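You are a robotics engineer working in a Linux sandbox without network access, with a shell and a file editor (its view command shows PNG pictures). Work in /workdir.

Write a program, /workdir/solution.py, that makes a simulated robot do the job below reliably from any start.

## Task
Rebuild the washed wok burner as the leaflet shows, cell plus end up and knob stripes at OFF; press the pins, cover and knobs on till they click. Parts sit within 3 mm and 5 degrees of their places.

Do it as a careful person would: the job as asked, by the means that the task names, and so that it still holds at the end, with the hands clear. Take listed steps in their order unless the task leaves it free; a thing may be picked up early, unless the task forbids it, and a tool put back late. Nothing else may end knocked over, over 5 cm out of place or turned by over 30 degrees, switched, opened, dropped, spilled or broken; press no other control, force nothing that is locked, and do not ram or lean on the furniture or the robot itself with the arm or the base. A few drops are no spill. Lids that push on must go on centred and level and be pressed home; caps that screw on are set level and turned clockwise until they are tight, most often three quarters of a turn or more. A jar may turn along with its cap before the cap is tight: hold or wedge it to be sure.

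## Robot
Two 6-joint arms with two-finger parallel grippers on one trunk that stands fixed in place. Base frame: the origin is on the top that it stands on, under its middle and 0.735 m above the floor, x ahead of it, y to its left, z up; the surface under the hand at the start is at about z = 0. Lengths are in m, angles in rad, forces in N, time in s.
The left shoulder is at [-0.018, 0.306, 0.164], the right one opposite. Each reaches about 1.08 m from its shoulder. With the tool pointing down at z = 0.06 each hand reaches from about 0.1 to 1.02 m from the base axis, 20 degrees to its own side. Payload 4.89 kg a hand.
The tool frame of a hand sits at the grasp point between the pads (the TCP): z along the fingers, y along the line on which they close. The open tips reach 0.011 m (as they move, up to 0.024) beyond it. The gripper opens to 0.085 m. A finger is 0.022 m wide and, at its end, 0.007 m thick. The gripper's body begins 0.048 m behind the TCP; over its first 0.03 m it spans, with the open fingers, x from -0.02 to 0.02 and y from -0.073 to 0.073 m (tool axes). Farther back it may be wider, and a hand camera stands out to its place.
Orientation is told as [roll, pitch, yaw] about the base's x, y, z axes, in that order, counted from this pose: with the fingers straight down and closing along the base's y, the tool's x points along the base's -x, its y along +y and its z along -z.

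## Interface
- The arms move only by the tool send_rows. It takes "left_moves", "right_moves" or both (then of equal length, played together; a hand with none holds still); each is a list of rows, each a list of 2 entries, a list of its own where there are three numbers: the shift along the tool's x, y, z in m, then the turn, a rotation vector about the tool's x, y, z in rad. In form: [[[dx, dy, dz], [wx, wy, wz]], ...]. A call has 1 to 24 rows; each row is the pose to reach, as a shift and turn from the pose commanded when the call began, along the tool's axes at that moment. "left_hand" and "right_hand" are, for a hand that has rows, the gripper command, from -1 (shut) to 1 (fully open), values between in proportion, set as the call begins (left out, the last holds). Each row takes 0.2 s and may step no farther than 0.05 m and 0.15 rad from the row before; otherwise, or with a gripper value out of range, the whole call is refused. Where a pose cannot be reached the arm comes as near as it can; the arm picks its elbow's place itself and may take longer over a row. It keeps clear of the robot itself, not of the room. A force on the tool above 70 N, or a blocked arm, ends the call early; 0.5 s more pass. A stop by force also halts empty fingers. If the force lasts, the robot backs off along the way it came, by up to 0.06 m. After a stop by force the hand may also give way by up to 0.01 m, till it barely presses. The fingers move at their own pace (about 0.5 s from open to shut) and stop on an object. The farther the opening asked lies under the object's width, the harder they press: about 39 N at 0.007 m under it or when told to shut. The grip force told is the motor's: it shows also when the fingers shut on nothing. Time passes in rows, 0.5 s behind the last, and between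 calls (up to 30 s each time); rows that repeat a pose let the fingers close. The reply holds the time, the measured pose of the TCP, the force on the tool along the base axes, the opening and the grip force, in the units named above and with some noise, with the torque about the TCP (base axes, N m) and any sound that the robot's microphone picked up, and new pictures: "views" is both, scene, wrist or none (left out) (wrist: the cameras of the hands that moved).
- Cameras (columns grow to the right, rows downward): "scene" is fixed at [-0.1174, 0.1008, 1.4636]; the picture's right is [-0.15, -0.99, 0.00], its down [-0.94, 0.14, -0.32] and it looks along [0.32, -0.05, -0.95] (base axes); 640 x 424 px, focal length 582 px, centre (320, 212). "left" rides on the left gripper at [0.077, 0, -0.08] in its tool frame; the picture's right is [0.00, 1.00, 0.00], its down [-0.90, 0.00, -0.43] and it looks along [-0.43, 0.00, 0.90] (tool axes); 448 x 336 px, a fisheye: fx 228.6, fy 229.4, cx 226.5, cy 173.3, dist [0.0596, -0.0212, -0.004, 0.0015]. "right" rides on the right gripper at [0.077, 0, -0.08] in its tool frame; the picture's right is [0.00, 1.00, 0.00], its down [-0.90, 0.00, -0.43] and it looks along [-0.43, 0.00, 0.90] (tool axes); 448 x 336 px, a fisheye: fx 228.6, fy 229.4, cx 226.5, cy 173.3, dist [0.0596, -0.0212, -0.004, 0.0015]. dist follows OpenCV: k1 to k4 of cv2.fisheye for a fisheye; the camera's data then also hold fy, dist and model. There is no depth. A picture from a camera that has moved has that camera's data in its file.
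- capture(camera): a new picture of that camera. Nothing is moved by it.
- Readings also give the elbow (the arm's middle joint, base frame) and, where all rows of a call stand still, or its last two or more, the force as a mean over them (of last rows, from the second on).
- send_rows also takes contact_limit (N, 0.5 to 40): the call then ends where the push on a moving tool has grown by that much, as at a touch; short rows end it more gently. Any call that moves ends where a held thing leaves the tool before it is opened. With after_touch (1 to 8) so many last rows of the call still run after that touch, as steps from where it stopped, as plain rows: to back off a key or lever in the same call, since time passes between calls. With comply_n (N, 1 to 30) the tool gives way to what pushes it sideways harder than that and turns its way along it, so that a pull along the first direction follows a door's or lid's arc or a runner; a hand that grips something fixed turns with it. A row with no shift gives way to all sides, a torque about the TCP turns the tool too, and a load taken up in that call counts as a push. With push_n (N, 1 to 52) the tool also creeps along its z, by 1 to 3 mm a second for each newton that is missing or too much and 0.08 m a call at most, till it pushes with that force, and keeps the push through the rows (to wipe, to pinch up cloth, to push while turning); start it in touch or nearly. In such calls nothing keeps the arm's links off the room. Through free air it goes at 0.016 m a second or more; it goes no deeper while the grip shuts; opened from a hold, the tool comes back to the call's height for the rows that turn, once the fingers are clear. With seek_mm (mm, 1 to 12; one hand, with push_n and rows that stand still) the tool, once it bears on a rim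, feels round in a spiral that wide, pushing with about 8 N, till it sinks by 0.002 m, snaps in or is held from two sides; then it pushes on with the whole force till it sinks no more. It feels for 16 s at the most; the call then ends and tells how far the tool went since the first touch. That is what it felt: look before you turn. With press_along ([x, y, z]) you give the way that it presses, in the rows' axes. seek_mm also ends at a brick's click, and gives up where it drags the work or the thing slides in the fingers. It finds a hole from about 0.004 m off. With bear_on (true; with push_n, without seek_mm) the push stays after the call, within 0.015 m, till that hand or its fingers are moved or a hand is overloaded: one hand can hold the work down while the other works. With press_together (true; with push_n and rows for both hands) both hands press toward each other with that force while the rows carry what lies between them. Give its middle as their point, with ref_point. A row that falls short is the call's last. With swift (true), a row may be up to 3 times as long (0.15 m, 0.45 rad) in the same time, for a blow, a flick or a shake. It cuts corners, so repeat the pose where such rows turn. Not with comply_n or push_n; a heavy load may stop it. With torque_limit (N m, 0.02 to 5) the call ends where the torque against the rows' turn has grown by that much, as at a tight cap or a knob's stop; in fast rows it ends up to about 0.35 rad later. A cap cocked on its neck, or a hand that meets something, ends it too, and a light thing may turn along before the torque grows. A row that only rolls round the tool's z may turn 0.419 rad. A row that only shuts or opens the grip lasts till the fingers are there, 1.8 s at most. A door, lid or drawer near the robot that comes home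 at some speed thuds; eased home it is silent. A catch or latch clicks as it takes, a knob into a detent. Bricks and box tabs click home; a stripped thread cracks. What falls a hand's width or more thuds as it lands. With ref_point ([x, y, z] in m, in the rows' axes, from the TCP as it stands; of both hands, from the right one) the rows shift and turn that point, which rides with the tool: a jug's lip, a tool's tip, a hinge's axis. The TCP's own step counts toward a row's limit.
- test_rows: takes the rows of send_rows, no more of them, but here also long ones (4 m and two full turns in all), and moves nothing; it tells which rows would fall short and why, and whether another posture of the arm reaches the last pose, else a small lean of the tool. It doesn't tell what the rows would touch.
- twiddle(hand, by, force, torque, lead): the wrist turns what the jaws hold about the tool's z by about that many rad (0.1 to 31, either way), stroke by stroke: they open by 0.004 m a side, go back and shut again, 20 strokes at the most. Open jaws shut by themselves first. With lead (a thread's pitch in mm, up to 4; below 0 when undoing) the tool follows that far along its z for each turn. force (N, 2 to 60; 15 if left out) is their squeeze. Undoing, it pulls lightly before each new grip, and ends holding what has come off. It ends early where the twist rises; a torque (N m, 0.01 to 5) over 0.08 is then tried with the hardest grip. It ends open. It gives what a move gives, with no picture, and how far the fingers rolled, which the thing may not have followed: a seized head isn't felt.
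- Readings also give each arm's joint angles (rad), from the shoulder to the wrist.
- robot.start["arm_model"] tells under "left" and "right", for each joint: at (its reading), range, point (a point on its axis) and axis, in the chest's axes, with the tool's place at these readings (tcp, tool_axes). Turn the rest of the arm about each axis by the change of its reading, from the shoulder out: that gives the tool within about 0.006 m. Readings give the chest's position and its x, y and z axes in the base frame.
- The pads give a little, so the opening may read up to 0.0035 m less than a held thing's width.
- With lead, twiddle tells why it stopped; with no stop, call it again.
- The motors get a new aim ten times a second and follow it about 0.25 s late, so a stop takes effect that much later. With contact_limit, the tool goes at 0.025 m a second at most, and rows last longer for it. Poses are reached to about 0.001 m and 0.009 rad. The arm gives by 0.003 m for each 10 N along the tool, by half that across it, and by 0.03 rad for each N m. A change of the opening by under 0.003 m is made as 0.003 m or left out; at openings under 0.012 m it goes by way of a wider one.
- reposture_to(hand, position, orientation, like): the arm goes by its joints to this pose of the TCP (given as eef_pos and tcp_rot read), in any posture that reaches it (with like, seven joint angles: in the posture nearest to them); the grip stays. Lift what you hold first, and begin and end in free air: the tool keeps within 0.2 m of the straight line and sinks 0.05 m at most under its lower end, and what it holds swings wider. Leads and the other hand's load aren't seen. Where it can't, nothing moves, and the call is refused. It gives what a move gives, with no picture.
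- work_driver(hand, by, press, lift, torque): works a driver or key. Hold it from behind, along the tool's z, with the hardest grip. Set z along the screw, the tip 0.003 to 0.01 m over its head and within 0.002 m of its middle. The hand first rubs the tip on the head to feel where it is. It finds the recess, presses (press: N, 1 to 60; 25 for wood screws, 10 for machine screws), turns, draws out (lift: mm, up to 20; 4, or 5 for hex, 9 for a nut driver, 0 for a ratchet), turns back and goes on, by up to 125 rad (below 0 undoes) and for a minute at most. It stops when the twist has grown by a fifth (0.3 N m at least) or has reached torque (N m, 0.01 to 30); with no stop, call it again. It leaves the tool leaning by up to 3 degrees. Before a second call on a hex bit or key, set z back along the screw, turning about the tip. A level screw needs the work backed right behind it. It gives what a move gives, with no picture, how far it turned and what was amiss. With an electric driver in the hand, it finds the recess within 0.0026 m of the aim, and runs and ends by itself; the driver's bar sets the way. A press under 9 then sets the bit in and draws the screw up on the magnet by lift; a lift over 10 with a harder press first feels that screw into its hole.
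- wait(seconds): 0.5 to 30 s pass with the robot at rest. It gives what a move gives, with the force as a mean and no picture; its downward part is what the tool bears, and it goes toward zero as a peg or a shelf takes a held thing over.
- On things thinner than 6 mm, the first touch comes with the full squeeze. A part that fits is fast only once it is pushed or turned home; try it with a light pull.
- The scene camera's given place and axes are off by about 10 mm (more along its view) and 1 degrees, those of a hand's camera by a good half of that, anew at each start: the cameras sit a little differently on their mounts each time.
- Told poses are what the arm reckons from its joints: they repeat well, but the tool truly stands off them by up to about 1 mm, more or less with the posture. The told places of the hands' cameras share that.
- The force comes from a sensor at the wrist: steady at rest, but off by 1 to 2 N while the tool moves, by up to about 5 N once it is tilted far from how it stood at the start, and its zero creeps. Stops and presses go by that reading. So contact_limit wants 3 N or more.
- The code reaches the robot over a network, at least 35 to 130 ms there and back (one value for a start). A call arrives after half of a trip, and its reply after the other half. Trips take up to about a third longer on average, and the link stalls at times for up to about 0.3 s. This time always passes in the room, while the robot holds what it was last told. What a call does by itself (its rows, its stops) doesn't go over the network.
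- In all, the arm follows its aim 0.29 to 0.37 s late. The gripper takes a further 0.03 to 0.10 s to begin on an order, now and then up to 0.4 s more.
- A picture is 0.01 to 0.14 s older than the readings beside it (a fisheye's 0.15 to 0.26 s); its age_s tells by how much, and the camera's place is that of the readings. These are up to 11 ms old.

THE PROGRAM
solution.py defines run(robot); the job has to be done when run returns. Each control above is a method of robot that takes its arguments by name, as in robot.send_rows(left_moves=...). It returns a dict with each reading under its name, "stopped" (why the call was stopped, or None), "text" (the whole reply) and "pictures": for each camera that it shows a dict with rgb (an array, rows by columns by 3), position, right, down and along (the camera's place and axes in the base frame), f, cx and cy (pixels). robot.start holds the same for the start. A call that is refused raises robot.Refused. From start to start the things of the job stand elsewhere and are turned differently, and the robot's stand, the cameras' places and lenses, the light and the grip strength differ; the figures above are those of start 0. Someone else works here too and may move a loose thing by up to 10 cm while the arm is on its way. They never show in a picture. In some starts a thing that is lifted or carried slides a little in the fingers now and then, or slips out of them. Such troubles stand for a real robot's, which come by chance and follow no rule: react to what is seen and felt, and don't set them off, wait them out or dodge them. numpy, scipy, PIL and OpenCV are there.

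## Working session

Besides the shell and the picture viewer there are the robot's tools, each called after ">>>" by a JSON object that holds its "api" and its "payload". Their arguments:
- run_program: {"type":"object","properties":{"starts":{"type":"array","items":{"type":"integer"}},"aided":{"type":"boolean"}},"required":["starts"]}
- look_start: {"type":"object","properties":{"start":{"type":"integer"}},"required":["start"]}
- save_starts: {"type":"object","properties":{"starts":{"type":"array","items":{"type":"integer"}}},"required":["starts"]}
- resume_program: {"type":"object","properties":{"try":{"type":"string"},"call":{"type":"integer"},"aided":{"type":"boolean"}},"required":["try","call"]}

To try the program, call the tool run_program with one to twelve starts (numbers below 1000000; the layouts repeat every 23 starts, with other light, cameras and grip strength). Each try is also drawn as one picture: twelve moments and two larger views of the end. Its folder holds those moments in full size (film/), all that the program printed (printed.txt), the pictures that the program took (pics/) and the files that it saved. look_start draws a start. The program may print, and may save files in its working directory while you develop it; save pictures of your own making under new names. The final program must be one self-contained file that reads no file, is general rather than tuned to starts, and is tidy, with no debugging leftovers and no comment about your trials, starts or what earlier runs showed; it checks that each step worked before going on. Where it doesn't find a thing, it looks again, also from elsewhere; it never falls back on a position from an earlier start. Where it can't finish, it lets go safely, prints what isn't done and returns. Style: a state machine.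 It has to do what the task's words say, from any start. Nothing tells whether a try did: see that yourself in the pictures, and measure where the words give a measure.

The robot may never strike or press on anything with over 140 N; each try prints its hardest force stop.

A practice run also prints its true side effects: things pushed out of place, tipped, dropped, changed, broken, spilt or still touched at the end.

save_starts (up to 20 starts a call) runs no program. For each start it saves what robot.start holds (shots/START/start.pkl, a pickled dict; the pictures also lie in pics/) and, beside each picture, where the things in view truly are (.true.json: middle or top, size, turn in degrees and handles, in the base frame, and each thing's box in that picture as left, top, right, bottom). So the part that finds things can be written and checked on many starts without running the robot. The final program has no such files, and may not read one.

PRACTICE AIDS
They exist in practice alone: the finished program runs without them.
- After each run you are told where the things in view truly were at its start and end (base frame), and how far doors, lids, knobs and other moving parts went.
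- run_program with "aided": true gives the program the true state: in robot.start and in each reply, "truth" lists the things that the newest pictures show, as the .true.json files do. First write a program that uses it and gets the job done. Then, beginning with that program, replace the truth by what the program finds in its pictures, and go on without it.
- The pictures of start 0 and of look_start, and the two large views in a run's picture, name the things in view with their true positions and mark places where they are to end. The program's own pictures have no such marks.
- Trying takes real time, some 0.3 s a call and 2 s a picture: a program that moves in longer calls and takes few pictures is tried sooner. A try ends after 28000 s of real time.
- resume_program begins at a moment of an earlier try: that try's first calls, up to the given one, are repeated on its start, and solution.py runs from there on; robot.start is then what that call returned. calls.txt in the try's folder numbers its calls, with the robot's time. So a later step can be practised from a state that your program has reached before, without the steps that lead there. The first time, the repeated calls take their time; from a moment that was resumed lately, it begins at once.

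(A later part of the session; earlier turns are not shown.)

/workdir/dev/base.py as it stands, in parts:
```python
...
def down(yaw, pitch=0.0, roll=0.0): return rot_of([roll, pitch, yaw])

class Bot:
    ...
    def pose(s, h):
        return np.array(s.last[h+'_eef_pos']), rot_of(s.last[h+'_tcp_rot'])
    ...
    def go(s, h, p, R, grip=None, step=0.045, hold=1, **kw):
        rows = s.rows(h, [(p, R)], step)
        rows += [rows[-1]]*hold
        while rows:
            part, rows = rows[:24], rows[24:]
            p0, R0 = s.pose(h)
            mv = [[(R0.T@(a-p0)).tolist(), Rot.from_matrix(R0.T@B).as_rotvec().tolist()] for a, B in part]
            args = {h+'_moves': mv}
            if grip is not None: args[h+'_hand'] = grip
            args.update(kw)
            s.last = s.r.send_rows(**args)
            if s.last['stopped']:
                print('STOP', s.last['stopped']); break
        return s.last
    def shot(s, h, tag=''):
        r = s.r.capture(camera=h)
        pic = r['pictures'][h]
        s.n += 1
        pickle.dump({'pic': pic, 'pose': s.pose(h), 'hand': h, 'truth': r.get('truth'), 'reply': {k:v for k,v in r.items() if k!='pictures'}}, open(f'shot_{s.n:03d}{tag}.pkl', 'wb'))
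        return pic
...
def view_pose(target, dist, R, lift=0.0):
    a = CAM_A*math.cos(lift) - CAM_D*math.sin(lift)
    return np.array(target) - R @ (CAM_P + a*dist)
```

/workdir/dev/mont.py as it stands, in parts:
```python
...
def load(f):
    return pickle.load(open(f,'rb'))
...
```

```bash
cd /workdir; python3 -c "
import pickle,glob,numpy as np
for n in range(14,27):
    d=pickle.load(open(f'runs/004_start0/shot_{n:03d}.pkl','rb')); print(n,d['pose'][0], d['pic']['position'], [t['name'] for t in d['truth']] if n in (24,25) else '')
d=pickle.load(open(f'runs/004_start0/shot_025.pkl','rb'))
for t in d['truth']: print(t)
"; sed -n 36,48p runs/004_start0/calls.txt; ls runs/004_start0/pics | wc -l; python3 -c "import torch" ; python3 -c "import numba"; python3 -c "import matplotlib; print('mpl')"; python3 -c "import sklearn"; python3 --version
```

```text
14 [0.4001 0.0993 0.2501] [0.3238 0.0991 0.3298] 
15 [0.33   0.0704 0.1602] [0.2531 0.0707 0.2395] 
16 [0.2005 0.0698 0.1605] [0.1238 0.0701 0.24  ] 
17 [0.3992 0.3502 0.1594] [0.3223 0.3505 0.2386] 
18 [0.2443 0.3066 0.1086] [0.1677 0.306  0.1885] 
19 [0.2443 0.3066 0.1085] [0.1678 0.306  0.1885] 
20 [0.3497 0.4491 0.3006] [0.273  0.4494 0.3796] 
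21 [ 0.3995 -0.2396  0.2497] [ 0.3226 -0.2399  0.3296] 
22 [ 0.4202 -0.2401  0.1206] [ 0.3435 -0.2406  0.2006] 
23 [ 0.3304 -0.2403  0.1195] [ 0.2536 -0.2409  0.1994] 
24 [ 0.2398 -0.2005  0.0996] [ 0.1631 -0.2008  0.1797] ['wok burner case', 'blue drip pan', 'burner head', 'brass flame ring', 'brass centre burner', 'red cell', 'wok support arm', 'wok support arm', 'wok support arm', 'wok support arm', 'wok support arm', 'chrome bezel', 'chrome bezel', 'cell cover', 'white spark pin', 'black gas knob']
25 [ 0.1399 -0.1999  0.0998] [ 0.0631 -0.2004  0.1796] ['wok burner case', 'blue drip pan', 'burner head', 'brass flame ring', 'brass centre burner', 'red cell', 'wok support arm', 'wok support arm', 'wok support arm', 'wok support arm', 'wok support arm', 'chrome bezel', 'chrome bezel', 'cell cover', 'white spark pin', 'black gas knob']
26 [ 0.1991 -0.2491  0.2504] [ 0.1224 -0.2492  0.3303] 
{'name': 'wok burner case', 'centre': [0.292, 0.069, 0.05], 'size': [0.27, 0.32, 0.1], 'yaw': -95.0, 'tilt': 0, 'foot_top_z': [0.0, 0.1]}
{'name': 'blue drip pan', 'centre': [0.42, 0.346, 0.01], 'size': [0.212, 0.212, 0.02], 'yaw': -92.0, 'tilt': 0, 'foot_top_z': [0.0, 0.02]}
{'name': 'burner head', 'centre': [0.196, 0.298, 0.022], 'size': [0.1, 0.1, 0.044], 'yaw': -72.0, 'tilt': 0, 'foot_top_z': [0.0, 0.044]}
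{'name': 'brass flame ring', 'centre': [0.227, 0.469, 0.008], 'size': [0.104, 0.104, 0.016], 'yaw': -112.0, 'tilt': 0, 'foot_top_z': [0.0, 0.016]}
{'name': 'brass centre burner', 'centre': [0.238, -0.278, 0.019], 'size': [0.04, 0.04, 0.022], 'yaw': -62.0, 'tilt': 0, 'foot_top_z': [0.008, 0.03]}
{'name': 'red cell', 'centre': [0.328, -0.295, 0.039], 'size': [0.033, 0.033, 0.061], 'yaw': -90.0, 'tilt': 0, 'foot_top_z': [0.008, 0.069]}
{'name': 'wok support arm', 'centre': [0.414, -0.144, 0.04], 'size': [0.072, 0.006, 0.057], 'yaw': 0.0, 'tilt': 0, 'foot_top_z': [0.011, 0.068]}
{'name': 'wok support arm', 'centre': [0.414, -0.192, 0.04], 'size': [0.072, 0.006, 0.057], 'yaw': 0.0, 'tilt': 0, 'foot_top_z': [0.011, 0.068]}
{'name': 'wok support arm', 'centre': [0.414, -0.24, 0.04], 'size': [0.072, 0.006, 0.057], 'yaw': 0.0, 'tilt': 0, 'foot_top_z': [0.011, 0.068]}
{'name': 'wok support arm', 'centre': [0.414, -0.288, 0.04], 'size': [0.072, 0.006, 0.057], 'yaw': 0.0, 'tilt': 0, 'foot_top_z': [0.011, 0.068]}
{'name': 'wok support arm', 'centre': [0.414, -0.336, 0.04], 'size': [0.072, 0.006, 0.057], 'yaw': 0.0, 'tilt': 0, 'foot_top_z': [0.011, 0.068]}
{'name': 'chrome bezel', 'centre': [0.238, -0.14, 0.02], 'size': [0.048, 0.048, 0.009], 'yaw': -90.0, 'tilt': 0, 'foot_top_z': [0.015, 0.024]}
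{'name': 'chrome bezel', 'centre': [0.238, -0.212, 0.02], 'size': [0.048, 0.048, 0.009], 'yaw': -90.0, 'tilt': 0, 'foot_top_z': [0.015, 0.024]}
{'name': 'cell cover', 'centre': [0.628, -0.156, 0.011], 'size': [0.043, 0.043, 0.021], 'yaw': -20.0, 'tilt': 0, 'foot_top_z': [0.0, 0.021]}
{'name': 'white spark pin', 'centre': [0.186, -0.42, 0.022], 'size': [0.012, 0.012, 0.043], 'yaw': -110.0, 'tilt': 0, 'foot_top_z': [0.0, 0.043]}
{'name': 'black gas knob', 'centre': [0.104, -0.144, 0.012], 'size': [0.038, 0.038, 0.024], 'yaw': -15.0, 'tilt': 0, 'foot_top_z': [0.0, 0.024]}
36 38.4 s capture
37 41.1 s send_rows
38 41.2 s capture
39 42.9 s send_rows
40 42.9 s capture
41 43.8 s send_rows
42 43.8 s capture
43 46.1 s send_rows
44 46.2 s capture
45 48.4 s send_rows
46 48.5 s capture
47 50.2 s send_rows
48 50.3 s capture
58
Python 3.13.15Traceback (most recent call last):
  File "<string>", line 1, in <module>
    import torch
ModuleNotFoundError: No module named 'torch'
Traceback (most recent call last):
  File "<string>", line 1, in <module>
    import numba
ModuleNotFoundError: No module named 'numba'
Traceback (most recent call last):
  File "<string>", line 1, in <module>
    import matplotlib; print('mpl')
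    ^^^^^^^^^^^^^^^^^
ModuleNotFoundError: No module named 'matplotlib'
Traceback (most recent call last):
  File "<string>", line 1, in <module>
    import sklearn
ModuleNotFoundError: No module named 'sklearn'
```

View /workdir/runs/004_start0/film.png

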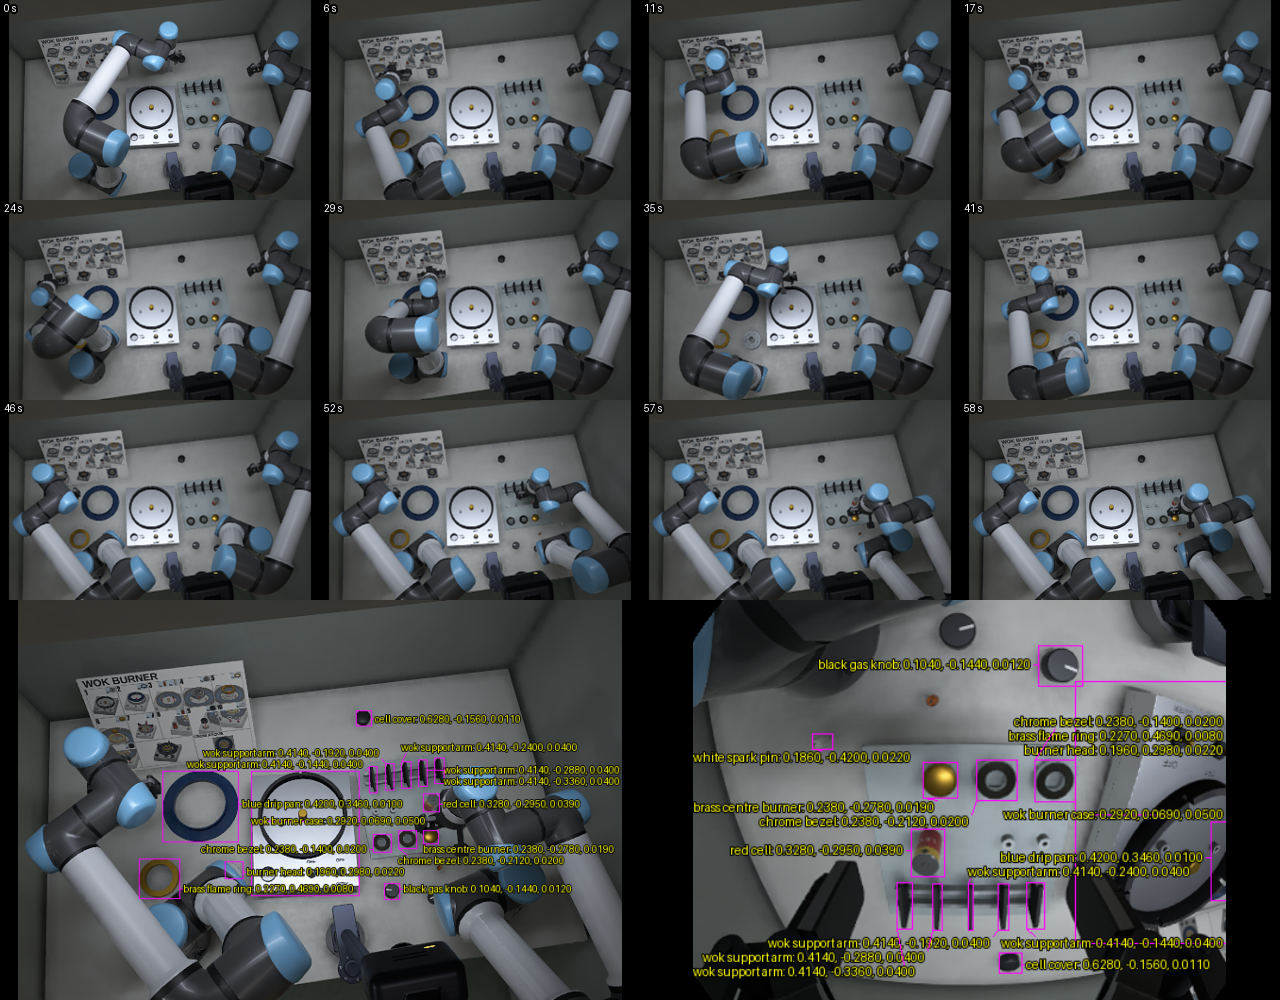

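```bash
cd /workdir; cat > dev/m2.py <<'EOF'
def test(b, h, way):
    p0, R0 = b.pose(h)
    mv = [[(R0.T@(np.array(a)-p0)).tolist(), Rot.from_matrix(R0.T@B).as_rotvec().tolist()] for a, B in way]
    try:
        r = b.r.test_rows(**{h+'_moves': mv})
    except b.r.Refused as e:
        return {'text': 'REFUSED '+str(e)}
    return r
def run(robot):
    b = Bot(robot)
    b.go('left', [0.40, 0.3, 0.28], down(0))
    r = test(b, 'left', [([0.40,0.3,0.1], down(0))]); print({k:v for k,v in r.items() if k!='truth'})
    r = test(b, 'left', [([0.196,0.298,0.25], down(0)), ([0.196,0.298,0.04], down(0))]); print({k:v for k,v in r.items() if k!='truth'})
    for yaw in (-2.6,-2,-1.5,-1,-0.5,0,0.5,1,1.5,2):
        r = test(b, 'left', [([0.4,0.3,0.28], down(yaw)), ([0.196,0.298,0.25], down(yaw)), ([0.196,0.298,0.04], down(yaw))]); print(yaw, r['text'])
    for pitch in (0.1,0.2,0.3,0.4,0.6):
        R = down(0, pitch)
        r = test(b, 'left', [([0.4,0.3,0.28], R), ([0.196,0.298,0.25], R), ([0.196,0.298,0.04], R)]); print('pitch', pitch, r['text'])
    r = b.go('left', [0.196, 0.298, 0.1], down(0)); print(r['text']); print([k for k in r])
EOF
cat dev/base.py dev/m2.py > solution.py
```

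```text
(no output)
```

>>> {"api": "run_program", "payload": {"starts": [0]}}

```text
start 0: the program ran to its end; ended at 5 s after 19 calls; force stops 0; side effects: none; picture: runs/005_start0/film.png
truly, at the start (base frame, m): wok burner case middle [0.292, 0.069, 0.05], turned -95.0 degrees; blue drip pan middle [0.42, 0.346, 0.01], turned -92.0 degrees; burner head middle [0.196, 0.298, 0.022], turned -72.0 degrees; brass flame ring middle [0.227, 0.469, 0.008], turned -112.0 degrees; brass centre burner middle [0.238, -0.278, 0.019], turned -62.0 degrees; red cell middle [0.328, -0.295, 0.039], turned -90.0 degrees; wok support arm middle [0.414, -0.144, 0.04], turned 0.0 degrees; wok support arm middle [0.414, -0.192, 0.04], turned 0.0 degrees; wok support arm middle [0.414, -0.24, 0.04], turned 0.0 degrees; wok support arm middle [0.414, -0.288, 0.04], turned 0.0 degrees; wok support arm middle [0.414, -0.336, 0.04], turned 0.0 degrees; chrome bezel middle [0.238, -0.14, 0.02], turned -90.0 degrees; chrome bezel middle [0.238, -0.212, 0.02], turned -90.0 degrees; cell cover middle [0.628, -0.156, 0.011], turned -20.0 degrees; white spark pin middle [0.186, -0.42, 0.022], turned -110.0 degrees; black gas knob middle [0.104, -0.144, 0.012], turned -15.0 degrees
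truly, at the end (base frame, m): wok burner case middle [0.292, 0.069, 0.05], turned -95.0 degrees; blue drip pan middle [0.42, 0.346, 0.01], turned -92.0 degrees; burner head middle [0.196, 0.298, 0.022], turned -72.0 degrees; brass flame ring middle [0.227, 0.469, 0.008], turned -112.0 degrees; brass centre burner middle [0.238, -0.278, 0.019], turned -62.0 degrees; red cell middle [0.328, -0.295, 0.039], turned -90.0 degrees; wok support arm middle [0.414, -0.144, 0.04], turned 0.0 degrees; wok support arm middle [0.414, -0.192, 0.04], turned 0.0 degrees; wok support arm middle [0.414, -0.24, 0.04], turned 0.0 degrees; wok support arm middle [0.414, -0.288, 0.04], turned 0.0 degrees; wok support arm middle [0.414, -0.336, 0.04], turned 0.0 degrees; chrome bezel middle [0.238, -0.14, 0.02], turned -90.0 degrees; chrome bezel middle [0.238, -0.212, 0.02], turned -90.0 degrees; cell cover middle [0.628, -0.156, 0.011], turned -20.0 degrees; white spark pin middle [0.186, -0.42, 0.022], turned -110.0 degrees; black gas knob middle [0.104, -0.144, 0.012], turned -15.0 degrees
ast pose from here; it does with the tool turned by [0.105, -0.244, 0.0] rad about the base axes)
pitch 0.1 left hand would fall short: row 3 (row 3: the arm would meet the robot's body; short by 0.101 m and 0.0 rad; no clear posture reaches the last pose from here; it does with the tool turned by [0.192, 0.192, -0.017] rad about the base axes)
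pitch 0.2 left hand would fall short: row 3 (row 3: the arm would meet the robot's body; short by 0.085 m and 0.0 rad; no clear posture reaches the last pose from here; it does with the tool turned by [0.0, 0.262, 0.0] rad about the base axes)
pitch 0.3 left hand would fall short: row 3 (row 3: the arm would meet the robot's body; short by 0.067 m and 0.0 rad; no clear posture reaches the last pose from here; it does with the tool turned by [0.0, 0.262, 0.0] rad about the base axes)
pitch 0.4 left hand would fall short: row 3 (row 3: the arm would meet the robot's body; short by 0.039 m and 0.0 rad; no clear posture reaches the last pose from here; it does with the tool turned by [0.0, 0.262, 0.0] rad about the base axes)
pitch 0.6 every row is in reach
t: 5.3
left_eef_pos: [0.229, 0.2981, 0.1286]
left_tcp_rot: [-0.002, -0.002, 0.005]
left_wrist_force: [-0.4, -0.4, -0.1]
left_wrist_torque: [0.05, -0.03, 0.0]
left_width: 0.0851
left_grip_force: 0.0
left_joint angles: [-0.073, -0.88, 0.0, 2.615, 1.738, 1.569, -0.068]
left_elbow: [-0.266, 0.389, 0.4351]
left hand out of reach, approached as far as the arm can: row 6 (row 6: the arm would meet the robot's body; short by 0.005 m and 0.0 rad)
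right_eef_pos: [0.3435, -0.4441, 0.3372]
right_tcp_rot: [-0.004, -0.002, 0.0]
right_wrist_force: [0.0, 0.3, 0.2]
right_wrist_torque: [-0.05, -0.01, 0.0]
right_width: 0.0851
right_grip_force: 0.1
right_joint angles: [-0.574, -0.59, 0.0, 2.002, 1.415, 1.573, -0.574]
right_elbow: [-0.1349, -0.2859, 0.5169]
left joints allow a turn about the tool's z of: [1.047, -1.222]
chest position: [0.0, -0.0001, 0.164]
chest axes: [[1.0, 0.0001, 0.0], [-0.0001, 1.0, 0.0], [0.0, 0.0, 1.0]]
['stopped', 'text', 't', 'left_eef_pos', 'left_tcp_rot', 'left_wrist_force', 'left_wrist_torque', 'left_width', 'left_grip_force', 'left_joint angles', 'left_elbow', 'left hand out of reach, approached as far as the arm can', 'right_eef_pos', 'right_tcp_rot', 'right_wrist_force', 'right_wrist_torque', 'right_width', 'right_grip_force', 'right_joint angles', 'right_elbow', "left joints allow a turn about the tool's z of", 'chest position', 'chest axes', 'pictures']
```

```bash
cd /workdir; head -18 runs/005_start0/printed.txt
```

```text
{'stopped': None, 'text': 'every row is in reach', 'every row is in reach': '', 'pictures': {}}
{'stopped': None, 'text': "left hand would fall short: row 2 (row 2: the arm would meet the robot's body; short by 0.115 m and 0.0 rad; no clear posture reaches the last pose from here; it does with the tool turned by [0.0, 0.524, 0.0] rad about the base axes)", 'left hand would fall short': "row 2 (row 2: the arm would meet the robot's body; short by 0.115 m and 0.0 rad; no clear posture reaches the last pose from here; it does with the tool turned by [0.0, 0.524, 0.0] rad about the base axes)", 'pictures': {}}
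-2.6 left hand would fall short: row 3 (row 3: the arm would meet the robot's body; short by 0.092 m and 0.0 rad; no clear posture reaches the last pose from here; it does with the tool turned by [0.227, 0.14, 0.0] rad about the base axes)
-2 left hand would fall short: row 3 (row 3: the arm would meet the robot's body; short by 0.173 m and 0.0 rad; no clear posture reaches the last pose from here; it does with the tool turned by [0.105, 0.244, 0.0] rad about the base axes)
-1.5 left hand would fall short: row 3 (row 3: the arm would meet the robot's body; short by 0.18 m and 0.0 rad; no clear posture reaches the last pose from here; it does with the tool turned by [0.175, 0.192, 0.0] rad about the base axes)
-1 left hand would fall short: row 3 (row 3: the arm would meet the robot's body; short by 0.176 m and 0.0 rad; no clear posture reaches the last pose from here; it does with the tool turned by [0.052, 0.262, 0.0] rad about the base axes)
-0.5 left hand would fall short: row 3 (row 3: the arm would meet the robot's body; short by 0.1 m and 0.0 rad; no clear posture reaches the last pose from here; it does with the tool turned by [0.122, 0.227, 0.0] rad about the base axes)
0 left hand would fall short: row 3 (row 3: the arm would meet the robot's body; short by 0.115 m and 0.0 rad; no clear posture reaches the last pose from here; it does with the tool turned by [0.0, 0.524, 0.0] rad about the base axes)
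0.5 left hand would fall short: row 3 (row 3: the arm would meet the robot's body; short by 0.112 m and 0.0 rad; no clear posture reaches the last pose from here; it does with the tool turned by [0.227, 0.122, 0.0] rad about the base axes)
1 left hand would fall short: row 3 (row 3: the arm would meet the robot's body; short by 0.165 m and 0.0 rad; no clear posture reaches the last pose from here; it does with the tool turned by [-0.052, 0.262, 0.0] rad about the base axes)
1.5 left hand would fall short: row 3 (row 3: the arm would meet the robot's body; short by 0.18 m and 0.0 rad; no clear posture reaches the last pose from here; it does with the tool turned by [0.192, 0.175, 0.0] rad about the base axes)
2 left hand would fall short: row 3 (row 3: the arm would meet the robot's body; short by 0.178 m and 0.0 rad; no clear posture reaches the last pose from here; it does with the tool turned by [0.105, -0.244, 0.0] rad about the base axes)
pitch 0.1 left hand would fall short: row 3 (row 3: the arm would meet the robot's body; short by 0.101 m and 0.0 rad; no clear posture reaches the last pose from here; it does with the tool turned by [0.192, 0.192, -0.017] rad about the base axes)
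pitch 0.2 left hand would fall short: row 3 (row 3: the arm would meet the robot's body; short by 0.085 m and 0.0 rad; no clear posture reaches the last pose from here; it does with the tool turned by [0.0, 0.262, 0.0] rad about the base axes)
pitch 0.3 left hand would fall short: row 3 (row 3: the arm would meet the robot's body; short by 0.067 m and 0.0 rad; no clear posture reaches the last pose from here; it does with the tool turned by [0.0, 0.262, 0.0] rad about the base axes)
pitch 0.4 left hand would fall short: row 3 (row 3: the arm would meet the robot's body; short by 0.039 m and 0.0 rad; no clear posture reaches the last pose from here; it does with the tool turned by [0.0, 0.262, 0.0] rad about the base axes)
pitch 0.6 every row is in reach
t: 5.3
```

```bash
cd /workdir; python3 -c "
import pickle, numpy as np, cv2, json
ims=[]
for i in range(20):
    s=pickle.load(open(f'shots/{i}/start.pkl','rb'))
    im=cv2.rotate(np.ascontiguousarray(s['pictures']['right' if i%4 else 'left']['rgb'][:,:,::-1]),cv2.ROTATE_180); cv2.putText(im,str(i),(5,20),0,0.6,(0,255,255),2)
    ims.append(im)
cv2.imwrite('pics/m0.png',np.vstack([np.hstack(ims[i:i+4]) for i in range(0,20,4)]))
"
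```

```text
(no output)
```

View /workdir/pics/m0.png

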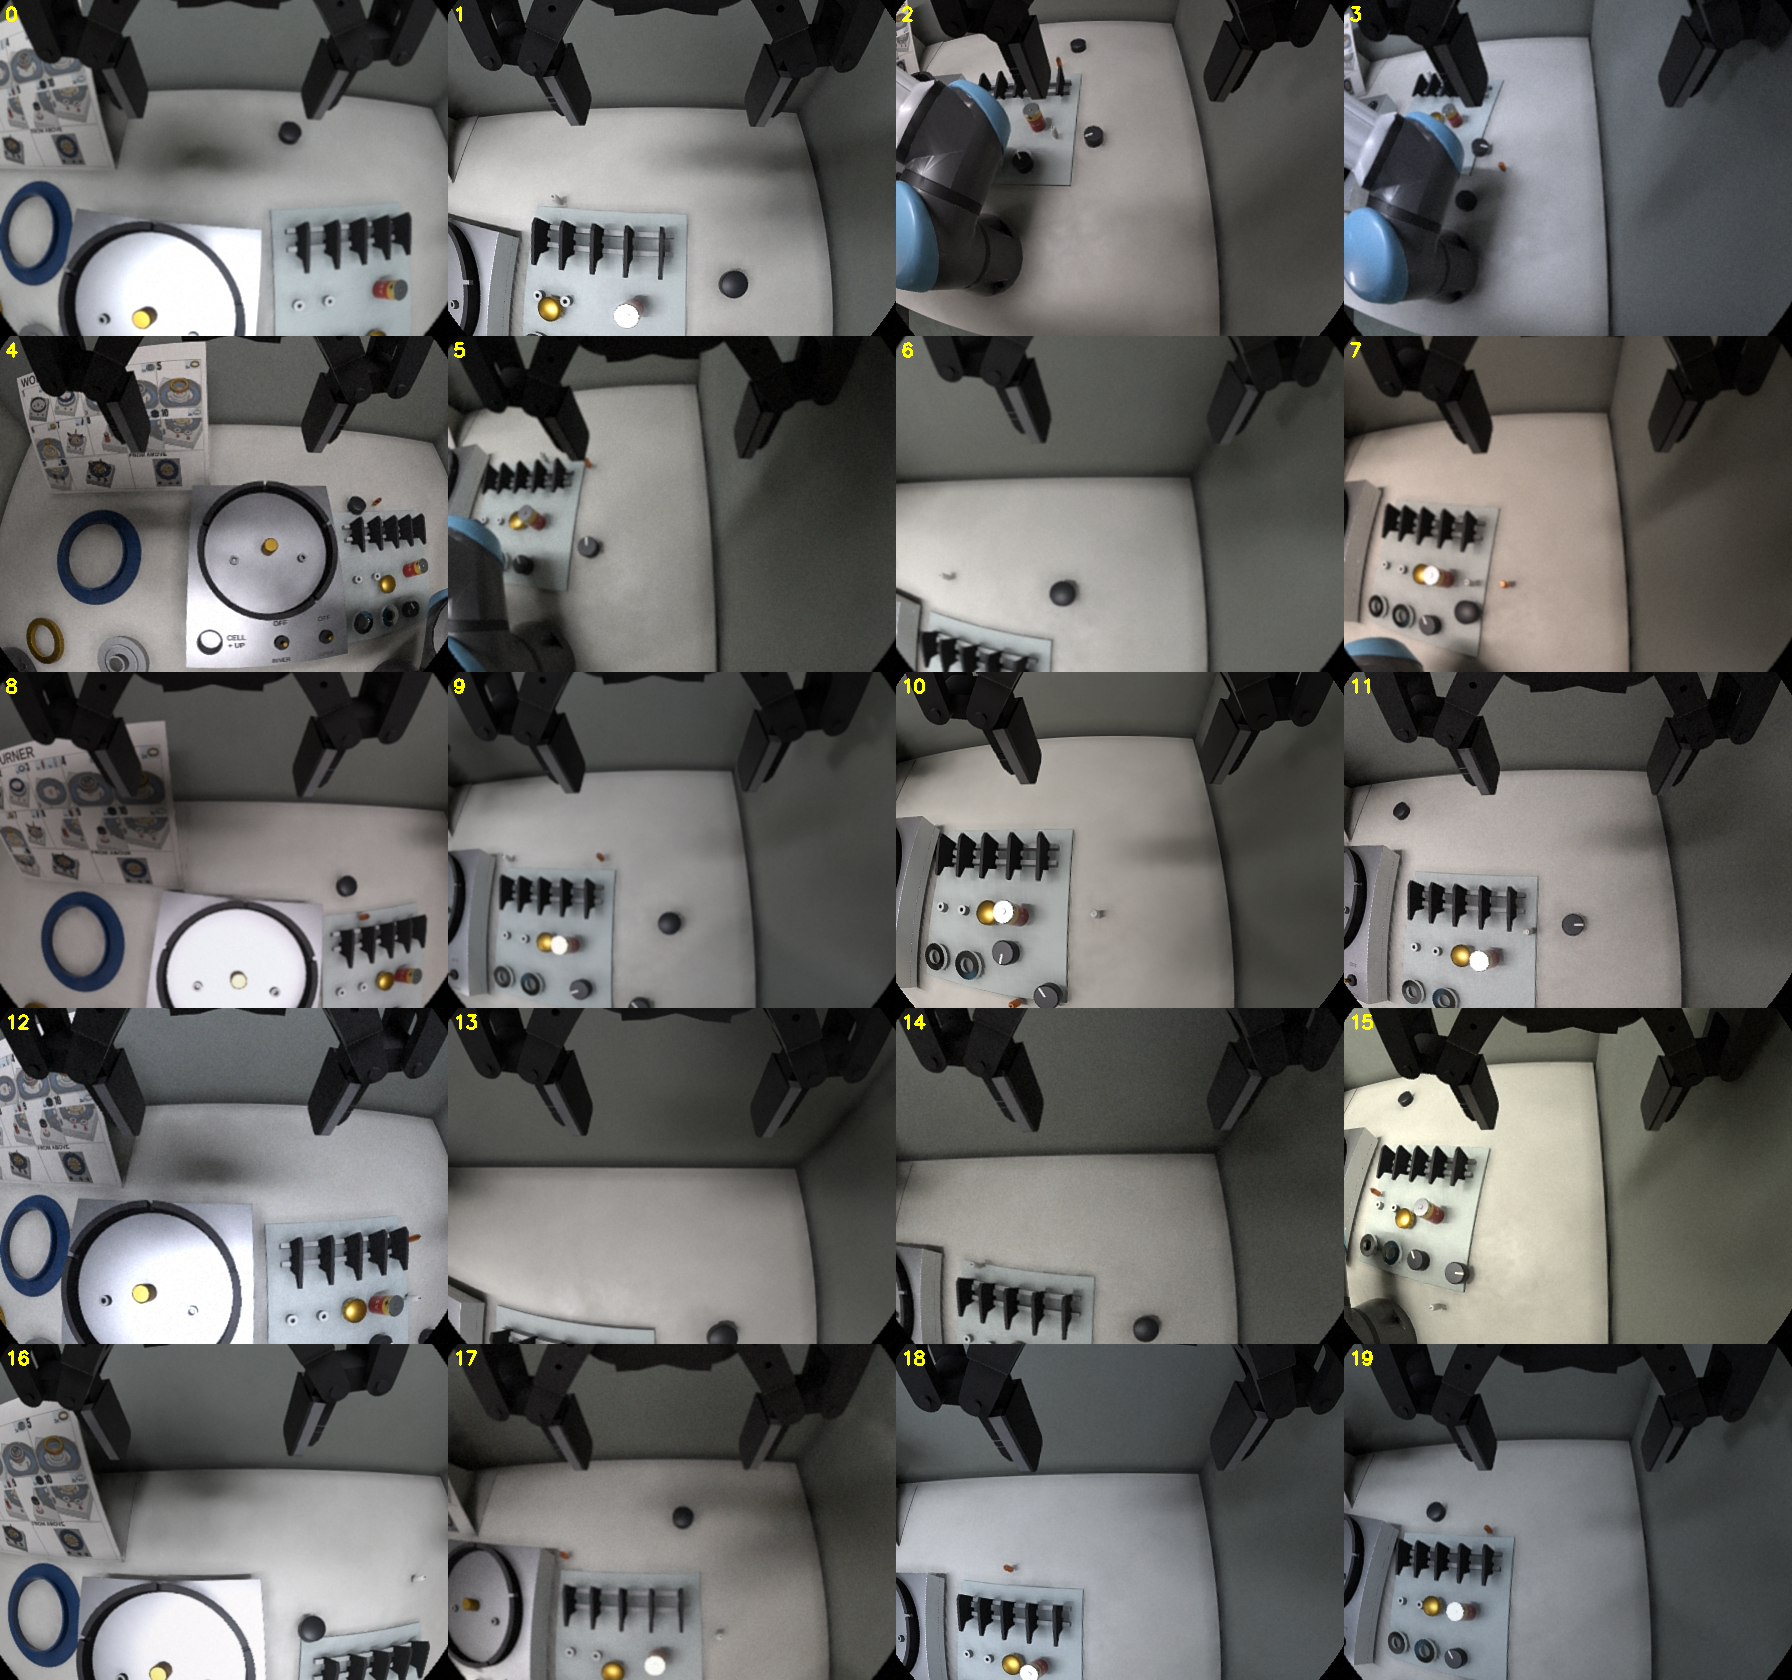

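```bash
cd /workdir; python3 - <<'EOF'
s=open('dev/base.py').read()
s=s.replace("""                print('STOP', s.last['stopped']); break
""","""                print('STOP', s.last['stopped']); break
            if 'out of reach' in s.last['text']:
                print('SHORT', np.round(p,3), [l for l in s.last['text'].split('\\n') if 'out of reach' in l]); break
""")
s+='''
def test(b, h, way):
    p0, R0 = b.pose(h)
    mv = [[(R0.T@(np.array(a)-p0)).tolist(), Rot.from_matrix(R0.T@B).as_rotvec().tolist()] for a, B in way]
    try:
        r = b.r.test_rows(**{h+'_moves': mv})
    except b.r.Refused as e:
        return {'text': 'REFUSED '+str(e)}
    return r
def peek(b, h, target, dist, yaw, pitch=0.0, lift=0.0, zmin=0.12, safe=0.2, roll=0.0):
    R = down(yaw, pitch, roll); p = view_pose(target, dist, R, lift)
    p[2] = max(p[2], zmin)
    p0, R0 = b.pose(h)
    if np.linalg.norm(p-p0) > 0.06 or np.abs(R-R0).max() > 0.3:
        z = max(safe, p[2], p0[2])
        way = [([p0[0], p0[1], z], R0), ([p[0], p[1], z], R), (p, R)]
    else: way = [(p, R)]
    t = test(b, h, way)['text']
    if 'every row' not in t:
        print('skip', target, yaw, pitch, t[:150]); return
    for q, Q in way[:-1]: b.go(h, q, Q, hold=0)
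    b.go(h, p, R, hold=3); b.shot(h); print(b.n, target, yaw, pitch)
'''
open('dev/base.py','w').write(s)
EOF
cat > dev/m3.py <<'EOF'
def run(robot):
    b = Bot(robot)
    b.go('left', [0.35, 0.65, 0.40], down(0.5))
    h = 'right'
    C = [0.34, 0.16, 0.06]
    for yaw, pitch in ((0,0),(0.8,0),(1.6,0),(-0.8,0),(-1.5,0),(0,0.4),(1.2,0.4),(0.5,-0.4),(1.5,-0.4)):
        peek(b, h, C, 0.24, yaw, pitch, 0.1, zmin=0.14)
    for t in ([0.19,0.14,0.07],[0.19,0.07,0.07],[0.195,0.26,0.07]):
        for yaw, pitch in ((0,0),(1.57,0),(1.2,-0.4),(0.6,0.3)):
            peek(b, h, t, 0.14, yaw, pitch, 0.0, zmin=0.125, safe=0.16)
    for t in ([0.32,0.10,0.06],[0.32,0.22,0.06],[0.45,0.155,0.08], [0.25,0.10,0.08]):
        for yaw, pitch in ((0,0),(1.3,-0.2)):
            peek(b, h, t, 0.14, yaw, pitch, 0.0, zmin=0.125, safe=0.16)
    # rack
    for yaw, pitch in ((1.57,-0.7),(1.57,-0.4),(1.2,-0.7),(1.9,-0.7),(0,0),(0,-0.6)):
        peek(b, h, [0.449,-0.235,0.04], 0.16, yaw, pitch, 0.1, zmin=0.10)
    # small parts
    for t in ([0.401,-0.346,0.011],[0.53,-0.054,0.022],[0.276,-0.108,0.02],[0.349,-0.062,0.019],[0.227,-0.18,0.018],[0.364,-0.193,0.039]):
        for yaw, pitch in ((0,0),(0.7,-0.5)):
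            peek(b, h, t, 0.13, yaw, pitch, 0.0, zmin=0.09 if t[1]>-0.3 else 0.06, safe=0.15)
    for t in ([0.428,0.35,0.01],[0.221,0.39,0.022]):
        for yaw, pitch in ((1.3,0),(1.3,-0.5)):
            peek(b, h, t, 0.16, yaw, pitch, 0.0, zmin=0.13, safe=0.17)
EOF
cat dev/base.py dev/m3.py > solution.py
```

```text
(no output)
```

>>> {"api": "run_program", "payload": {"starts": [1]}}

```text
start 1: the program ran to its end; ended at 223 s after 222 calls; force stops 0; side effects: none; picture: runs/006_start1/film.png
truly, at the start (base frame, m): wok burner case middle [0.304, 0.161, 0.05], turned -93.0 degrees; blue drip pan middle [0.428, 0.45, 0.01], turned -90.0 degrees; burner head middle [0.221, 0.39, 0.022], turned 22.0 degrees; brass flame ring middle [0.171, 0.562, 0.008], turned -143.0 degrees; brass centre burner middle [0.349, -0.062, 0.019], turned -116.0 degrees; red cell middle [0.364, -0.193, 0.039], turned -91.0 degrees; wok support arm middle [0.453, -0.043, 0.04], turned -1.0 degrees; wok support arm middle [0.452, -0.091, 0.04], turned -1.0 degrees; wok support arm middle [0.451, -0.139, 0.04], turned -1.0 degrees; wok support arm middle [0.45, -0.187, 0.04], turned -1.0 degrees; wok support arm middle [0.449, -0.235, 0.04], turned -1.0 degrees; chrome bezel middle [0.277, -0.036, 0.02], turned -91.0 degrees; chrome bezel middle [0.276, -0.108, 0.02], turned -91.0 degrees; cell cover middle [0.401, -0.346, 0.011], turned -71.0 degrees; white spark pin middle [0.53, -0.054, 0.022], turned -50.0 degrees; black gas knob middle [0.227, -0.18, 0.018], turned -65.0 degrees
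truly, at the end (base frame, m): wok burner case middle [0.304, 0.161, 0.05], turned -93.0 degrees; blue drip pan middle [0.428, 0.45, 0.01], turned -90.0 degrees; burner head middle [0.221, 0.39, 0.022], turned 22.0 degrees; brass flame ring middle [0.171, 0.562, 0.008], turned -143.0 degrees; brass centre burner middle [0.349, -0.062, 0.019], turned -116.0 degrees; red cell middle [0.364, -0.193, 0.039], turned -91.0 degrees; wok support arm middle [0.453, -0.043, 0.04], turned -1.0 degrees; wok support arm middle [0.452, -0.091, 0.04], turned -1.0 degrees; wok support arm middle [0.451, -0.139, 0.04], turned -1.0 degrees; wok support arm middle [0.45, -0.187, 0.04], turned -1.0 degrees; wok support arm middle [0.449, -0.235, 0.04], turned -1.0 degrees; chrome bezel middle [0.277, -0.036, 0.02], turned -91.0 degrees; chrome bezel middle [0.276, -0.108, 0.02], turned -91.0 degrees; cell cover middle [0.401, -0.346, 0.011], turned -71.0 degrees; white spark pin middle [0.53, -0.054, 0.022], turned -50.0 degrees; black gas knob middle [0.227, -0.18, 0.018], turned -65.0 degrees
9 rad; no clear posture reaches the last pose
skip [0.195, 0.26, 0.07] 0.6 0.3 right hand would fall short: row 2, 3 (row 2: the arm would meet the other arm; short by 0.101 m and 0.0 rad; no clear posture reaches the last pose f
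18 [0.32, 0.1, 0.06] 0 0
19 [0.32, 0.1, 0.06] 1.3 -0.2
20 [0.32, 0.22, 0.06] 0 0
21 [0.32, 0.22, 0.06] 1.3 -0.2
22 [0.45, 0.155, 0.08] 0 0
23 [0.45, 0.155, 0.08] 1.3 -0.2
24 [0.25, 0.1, 0.08] 0 0
25 [0.25, 0.1, 0.08] 1.3 -0.2
STOP stopped in row 10 (right hand): the arm was blocked (forearm on something outside); the commanded pose is now the measured one
STOP stopped in row 3 (right hand): the arm was blocked (forearm on something outside); the commanded pose is now the measured one
26 [0.449, -0.235, 0.04] 1.57 -0.7
27 [0.449, -0.235, 0.04] 1.57 -0.4
28 [0.449, -0.235, 0.04] 1.2 -0.7
STOP stopped in row 3 (right hand): the arm was blocked; the commanded pose is now the measured one
STOP stopped in row 2 (right hand): the arm was blocked; the commanded pose is now the measured one
29 [0.449, -0.235, 0.04] 1.9 -0.7
30 [0.449, -0.235, 0.04] 0 0
31 [0.449, -0.235, 0.04] 0 -0.6
32 [0.401, -0.346, 0.011] 0 0
skip [0.401, -0.346, 0.011] 0.7 -0.5 right hand would fall short: row 3 (row 3: the arm would meet the robot's body; short by 0.006 m and 0.0 rad; no clear posture reaches the last pose f
33 [0.53, -0.054, 0.022] 0 0
34 [0.53, -0.054, 0.022] 0.7 -0.5
35 [0.276, -0.108, 0.02] 0 0
STOP stopped in row 7 (right hand): the arm was blocked (forearm on something outside); the commanded pose is now the measured one
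36 [0.276, -0.108, 0.02] 0.7 -0.5
STOP stopped in row 2 (right hand): the arm was blocked (forearm on something outside); the commanded pose is now the measured one
37 [0.349, -0.062, 0.019] 0 0
38 [0.349, -0.062, 0.019] 0.7 -0.5
39 [0.227, -0.18, 0.018] 0 0
skip [0.227, -0.18, 0.018] 0.7 -0.5 right hand would fall short: row 3 (row 3: the arm would meet the robot's body; short by 0.059 m and 0.0 rad; another posture of the arm reaches the l
40 [0.364, -0.193, 0.039] 0 0
41 [0.364, -0.193, 0.039] 0.7 -0.5
42 [0.428, 0.35, 0.01] 1.3 0
43 [0.428, 0.35, 0.01] 1.3 -0.5
skip [0.221, 0.39, 0.022] 1.3 0 right hand would fall short: row 2, 3 (row 2: the arm would meet the other arm; short by 0.116 m and 0.262 rad; no clear posture reaches the last pose
skip [0.221, 0.39, 0.022] 1.3 -0.5 right hand would fall short: row 2, 3 (row 2: the arm would meet the other arm; short by 0.124 m and 0.0 rad; no clear posture reaches the last pose f
```

```bash
cd /workdir; cat > dev/geo.py <<'EOF'
import numpy as np, cv2, pickle
def project(pic, P):
    P = np.asarray(P, float); d = P - pic['position']
    x = d@pic['right']; y = d@pic['down']; z = d@pic['along']
    if pic.get('model') == 'fisheye':
        r = np.hypot(x, y)+1e-12; t = np.arctan2(r, z); k = pic['dist']; t2 = t*t
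        s = t*(1+t2*(k[0]+t2*(k[1]+t2*(k[2]+t2*k[3]))))/r
        return np.stack([pic['cx']+pic['f']*s*x, pic['cy']+pic['fy']*s*y], -1)
    z = np.where(z>1e-3, z, 1e-3)
    return np.stack([pic['cx']+pic['f']*x/z, pic['cy']+pic['f']*y/z], -1)
def ortho(pic, x0, x1, y0, y1, z, res):
    xs = np.arange(x1, x0, -res); ys = np.arange(y1, y0, -res)
    X, Y = np.meshgrid(xs, ys, indexing='ij')
    uv = project(pic, np.stack([X, Y, np.full_like(X, z)], -1)).astype(np.float32)
    return cv2.remap(np.ascontiguousarray(pic['rgb'][:,:,::-1]), uv[...,0], uv[...,1], cv2.INTER_CUBIC)
def grid(im, x1, y1, res, step=0.1):
    h, w = im.shape[:2]
    for x in np.arange(np.floor(x1/step)*step, x1-h*res, -step):
        v = int(round((x1-x)/res)); cv2.line(im,(0,v),(w,v),(0,255,255),1); cv2.putText(im,f'{x:.2f}',(2,v-2),0,0.4,(0,255,255),1)
    for y in np.arange(np.floor(y1/step)*step, y1-w*res, -step):
        u = int(round((y1-y)/res)); cv2.line(im,(u,0),(u,h),(0,255,255),1); cv2.putText(im,f'{y:.2f}',(u+2,12),0,0.4,(0,255,255),1)
    return im
EOF
python3 - <<'EOF'
import sys; sys.path.insert(0,'dev')
from geo import *
ims=[]
for i,c in ((1,'scene'),(1,'right'),(2,'scene'),(2,'right'),(10,'scene'),(13,'right')):
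    s=pickle.load(open(f'shots/{i}/start.pkl','rb'))
    im=ortho(s['pictures'][c],-0.2,0.9,-1.05,1.05,0,0.0022)
    im=np.clip(im*1.5,0,255).astype(np.uint8)
    ims.append(grid(im,0.9,1.05,0.0022,0.1))
cv2.imwrite('pics/a.png',np.vstack([np.hstack(ims[i:i+2]) for i in (0,2,4)]))
EOF
```

```text
(no output)
```

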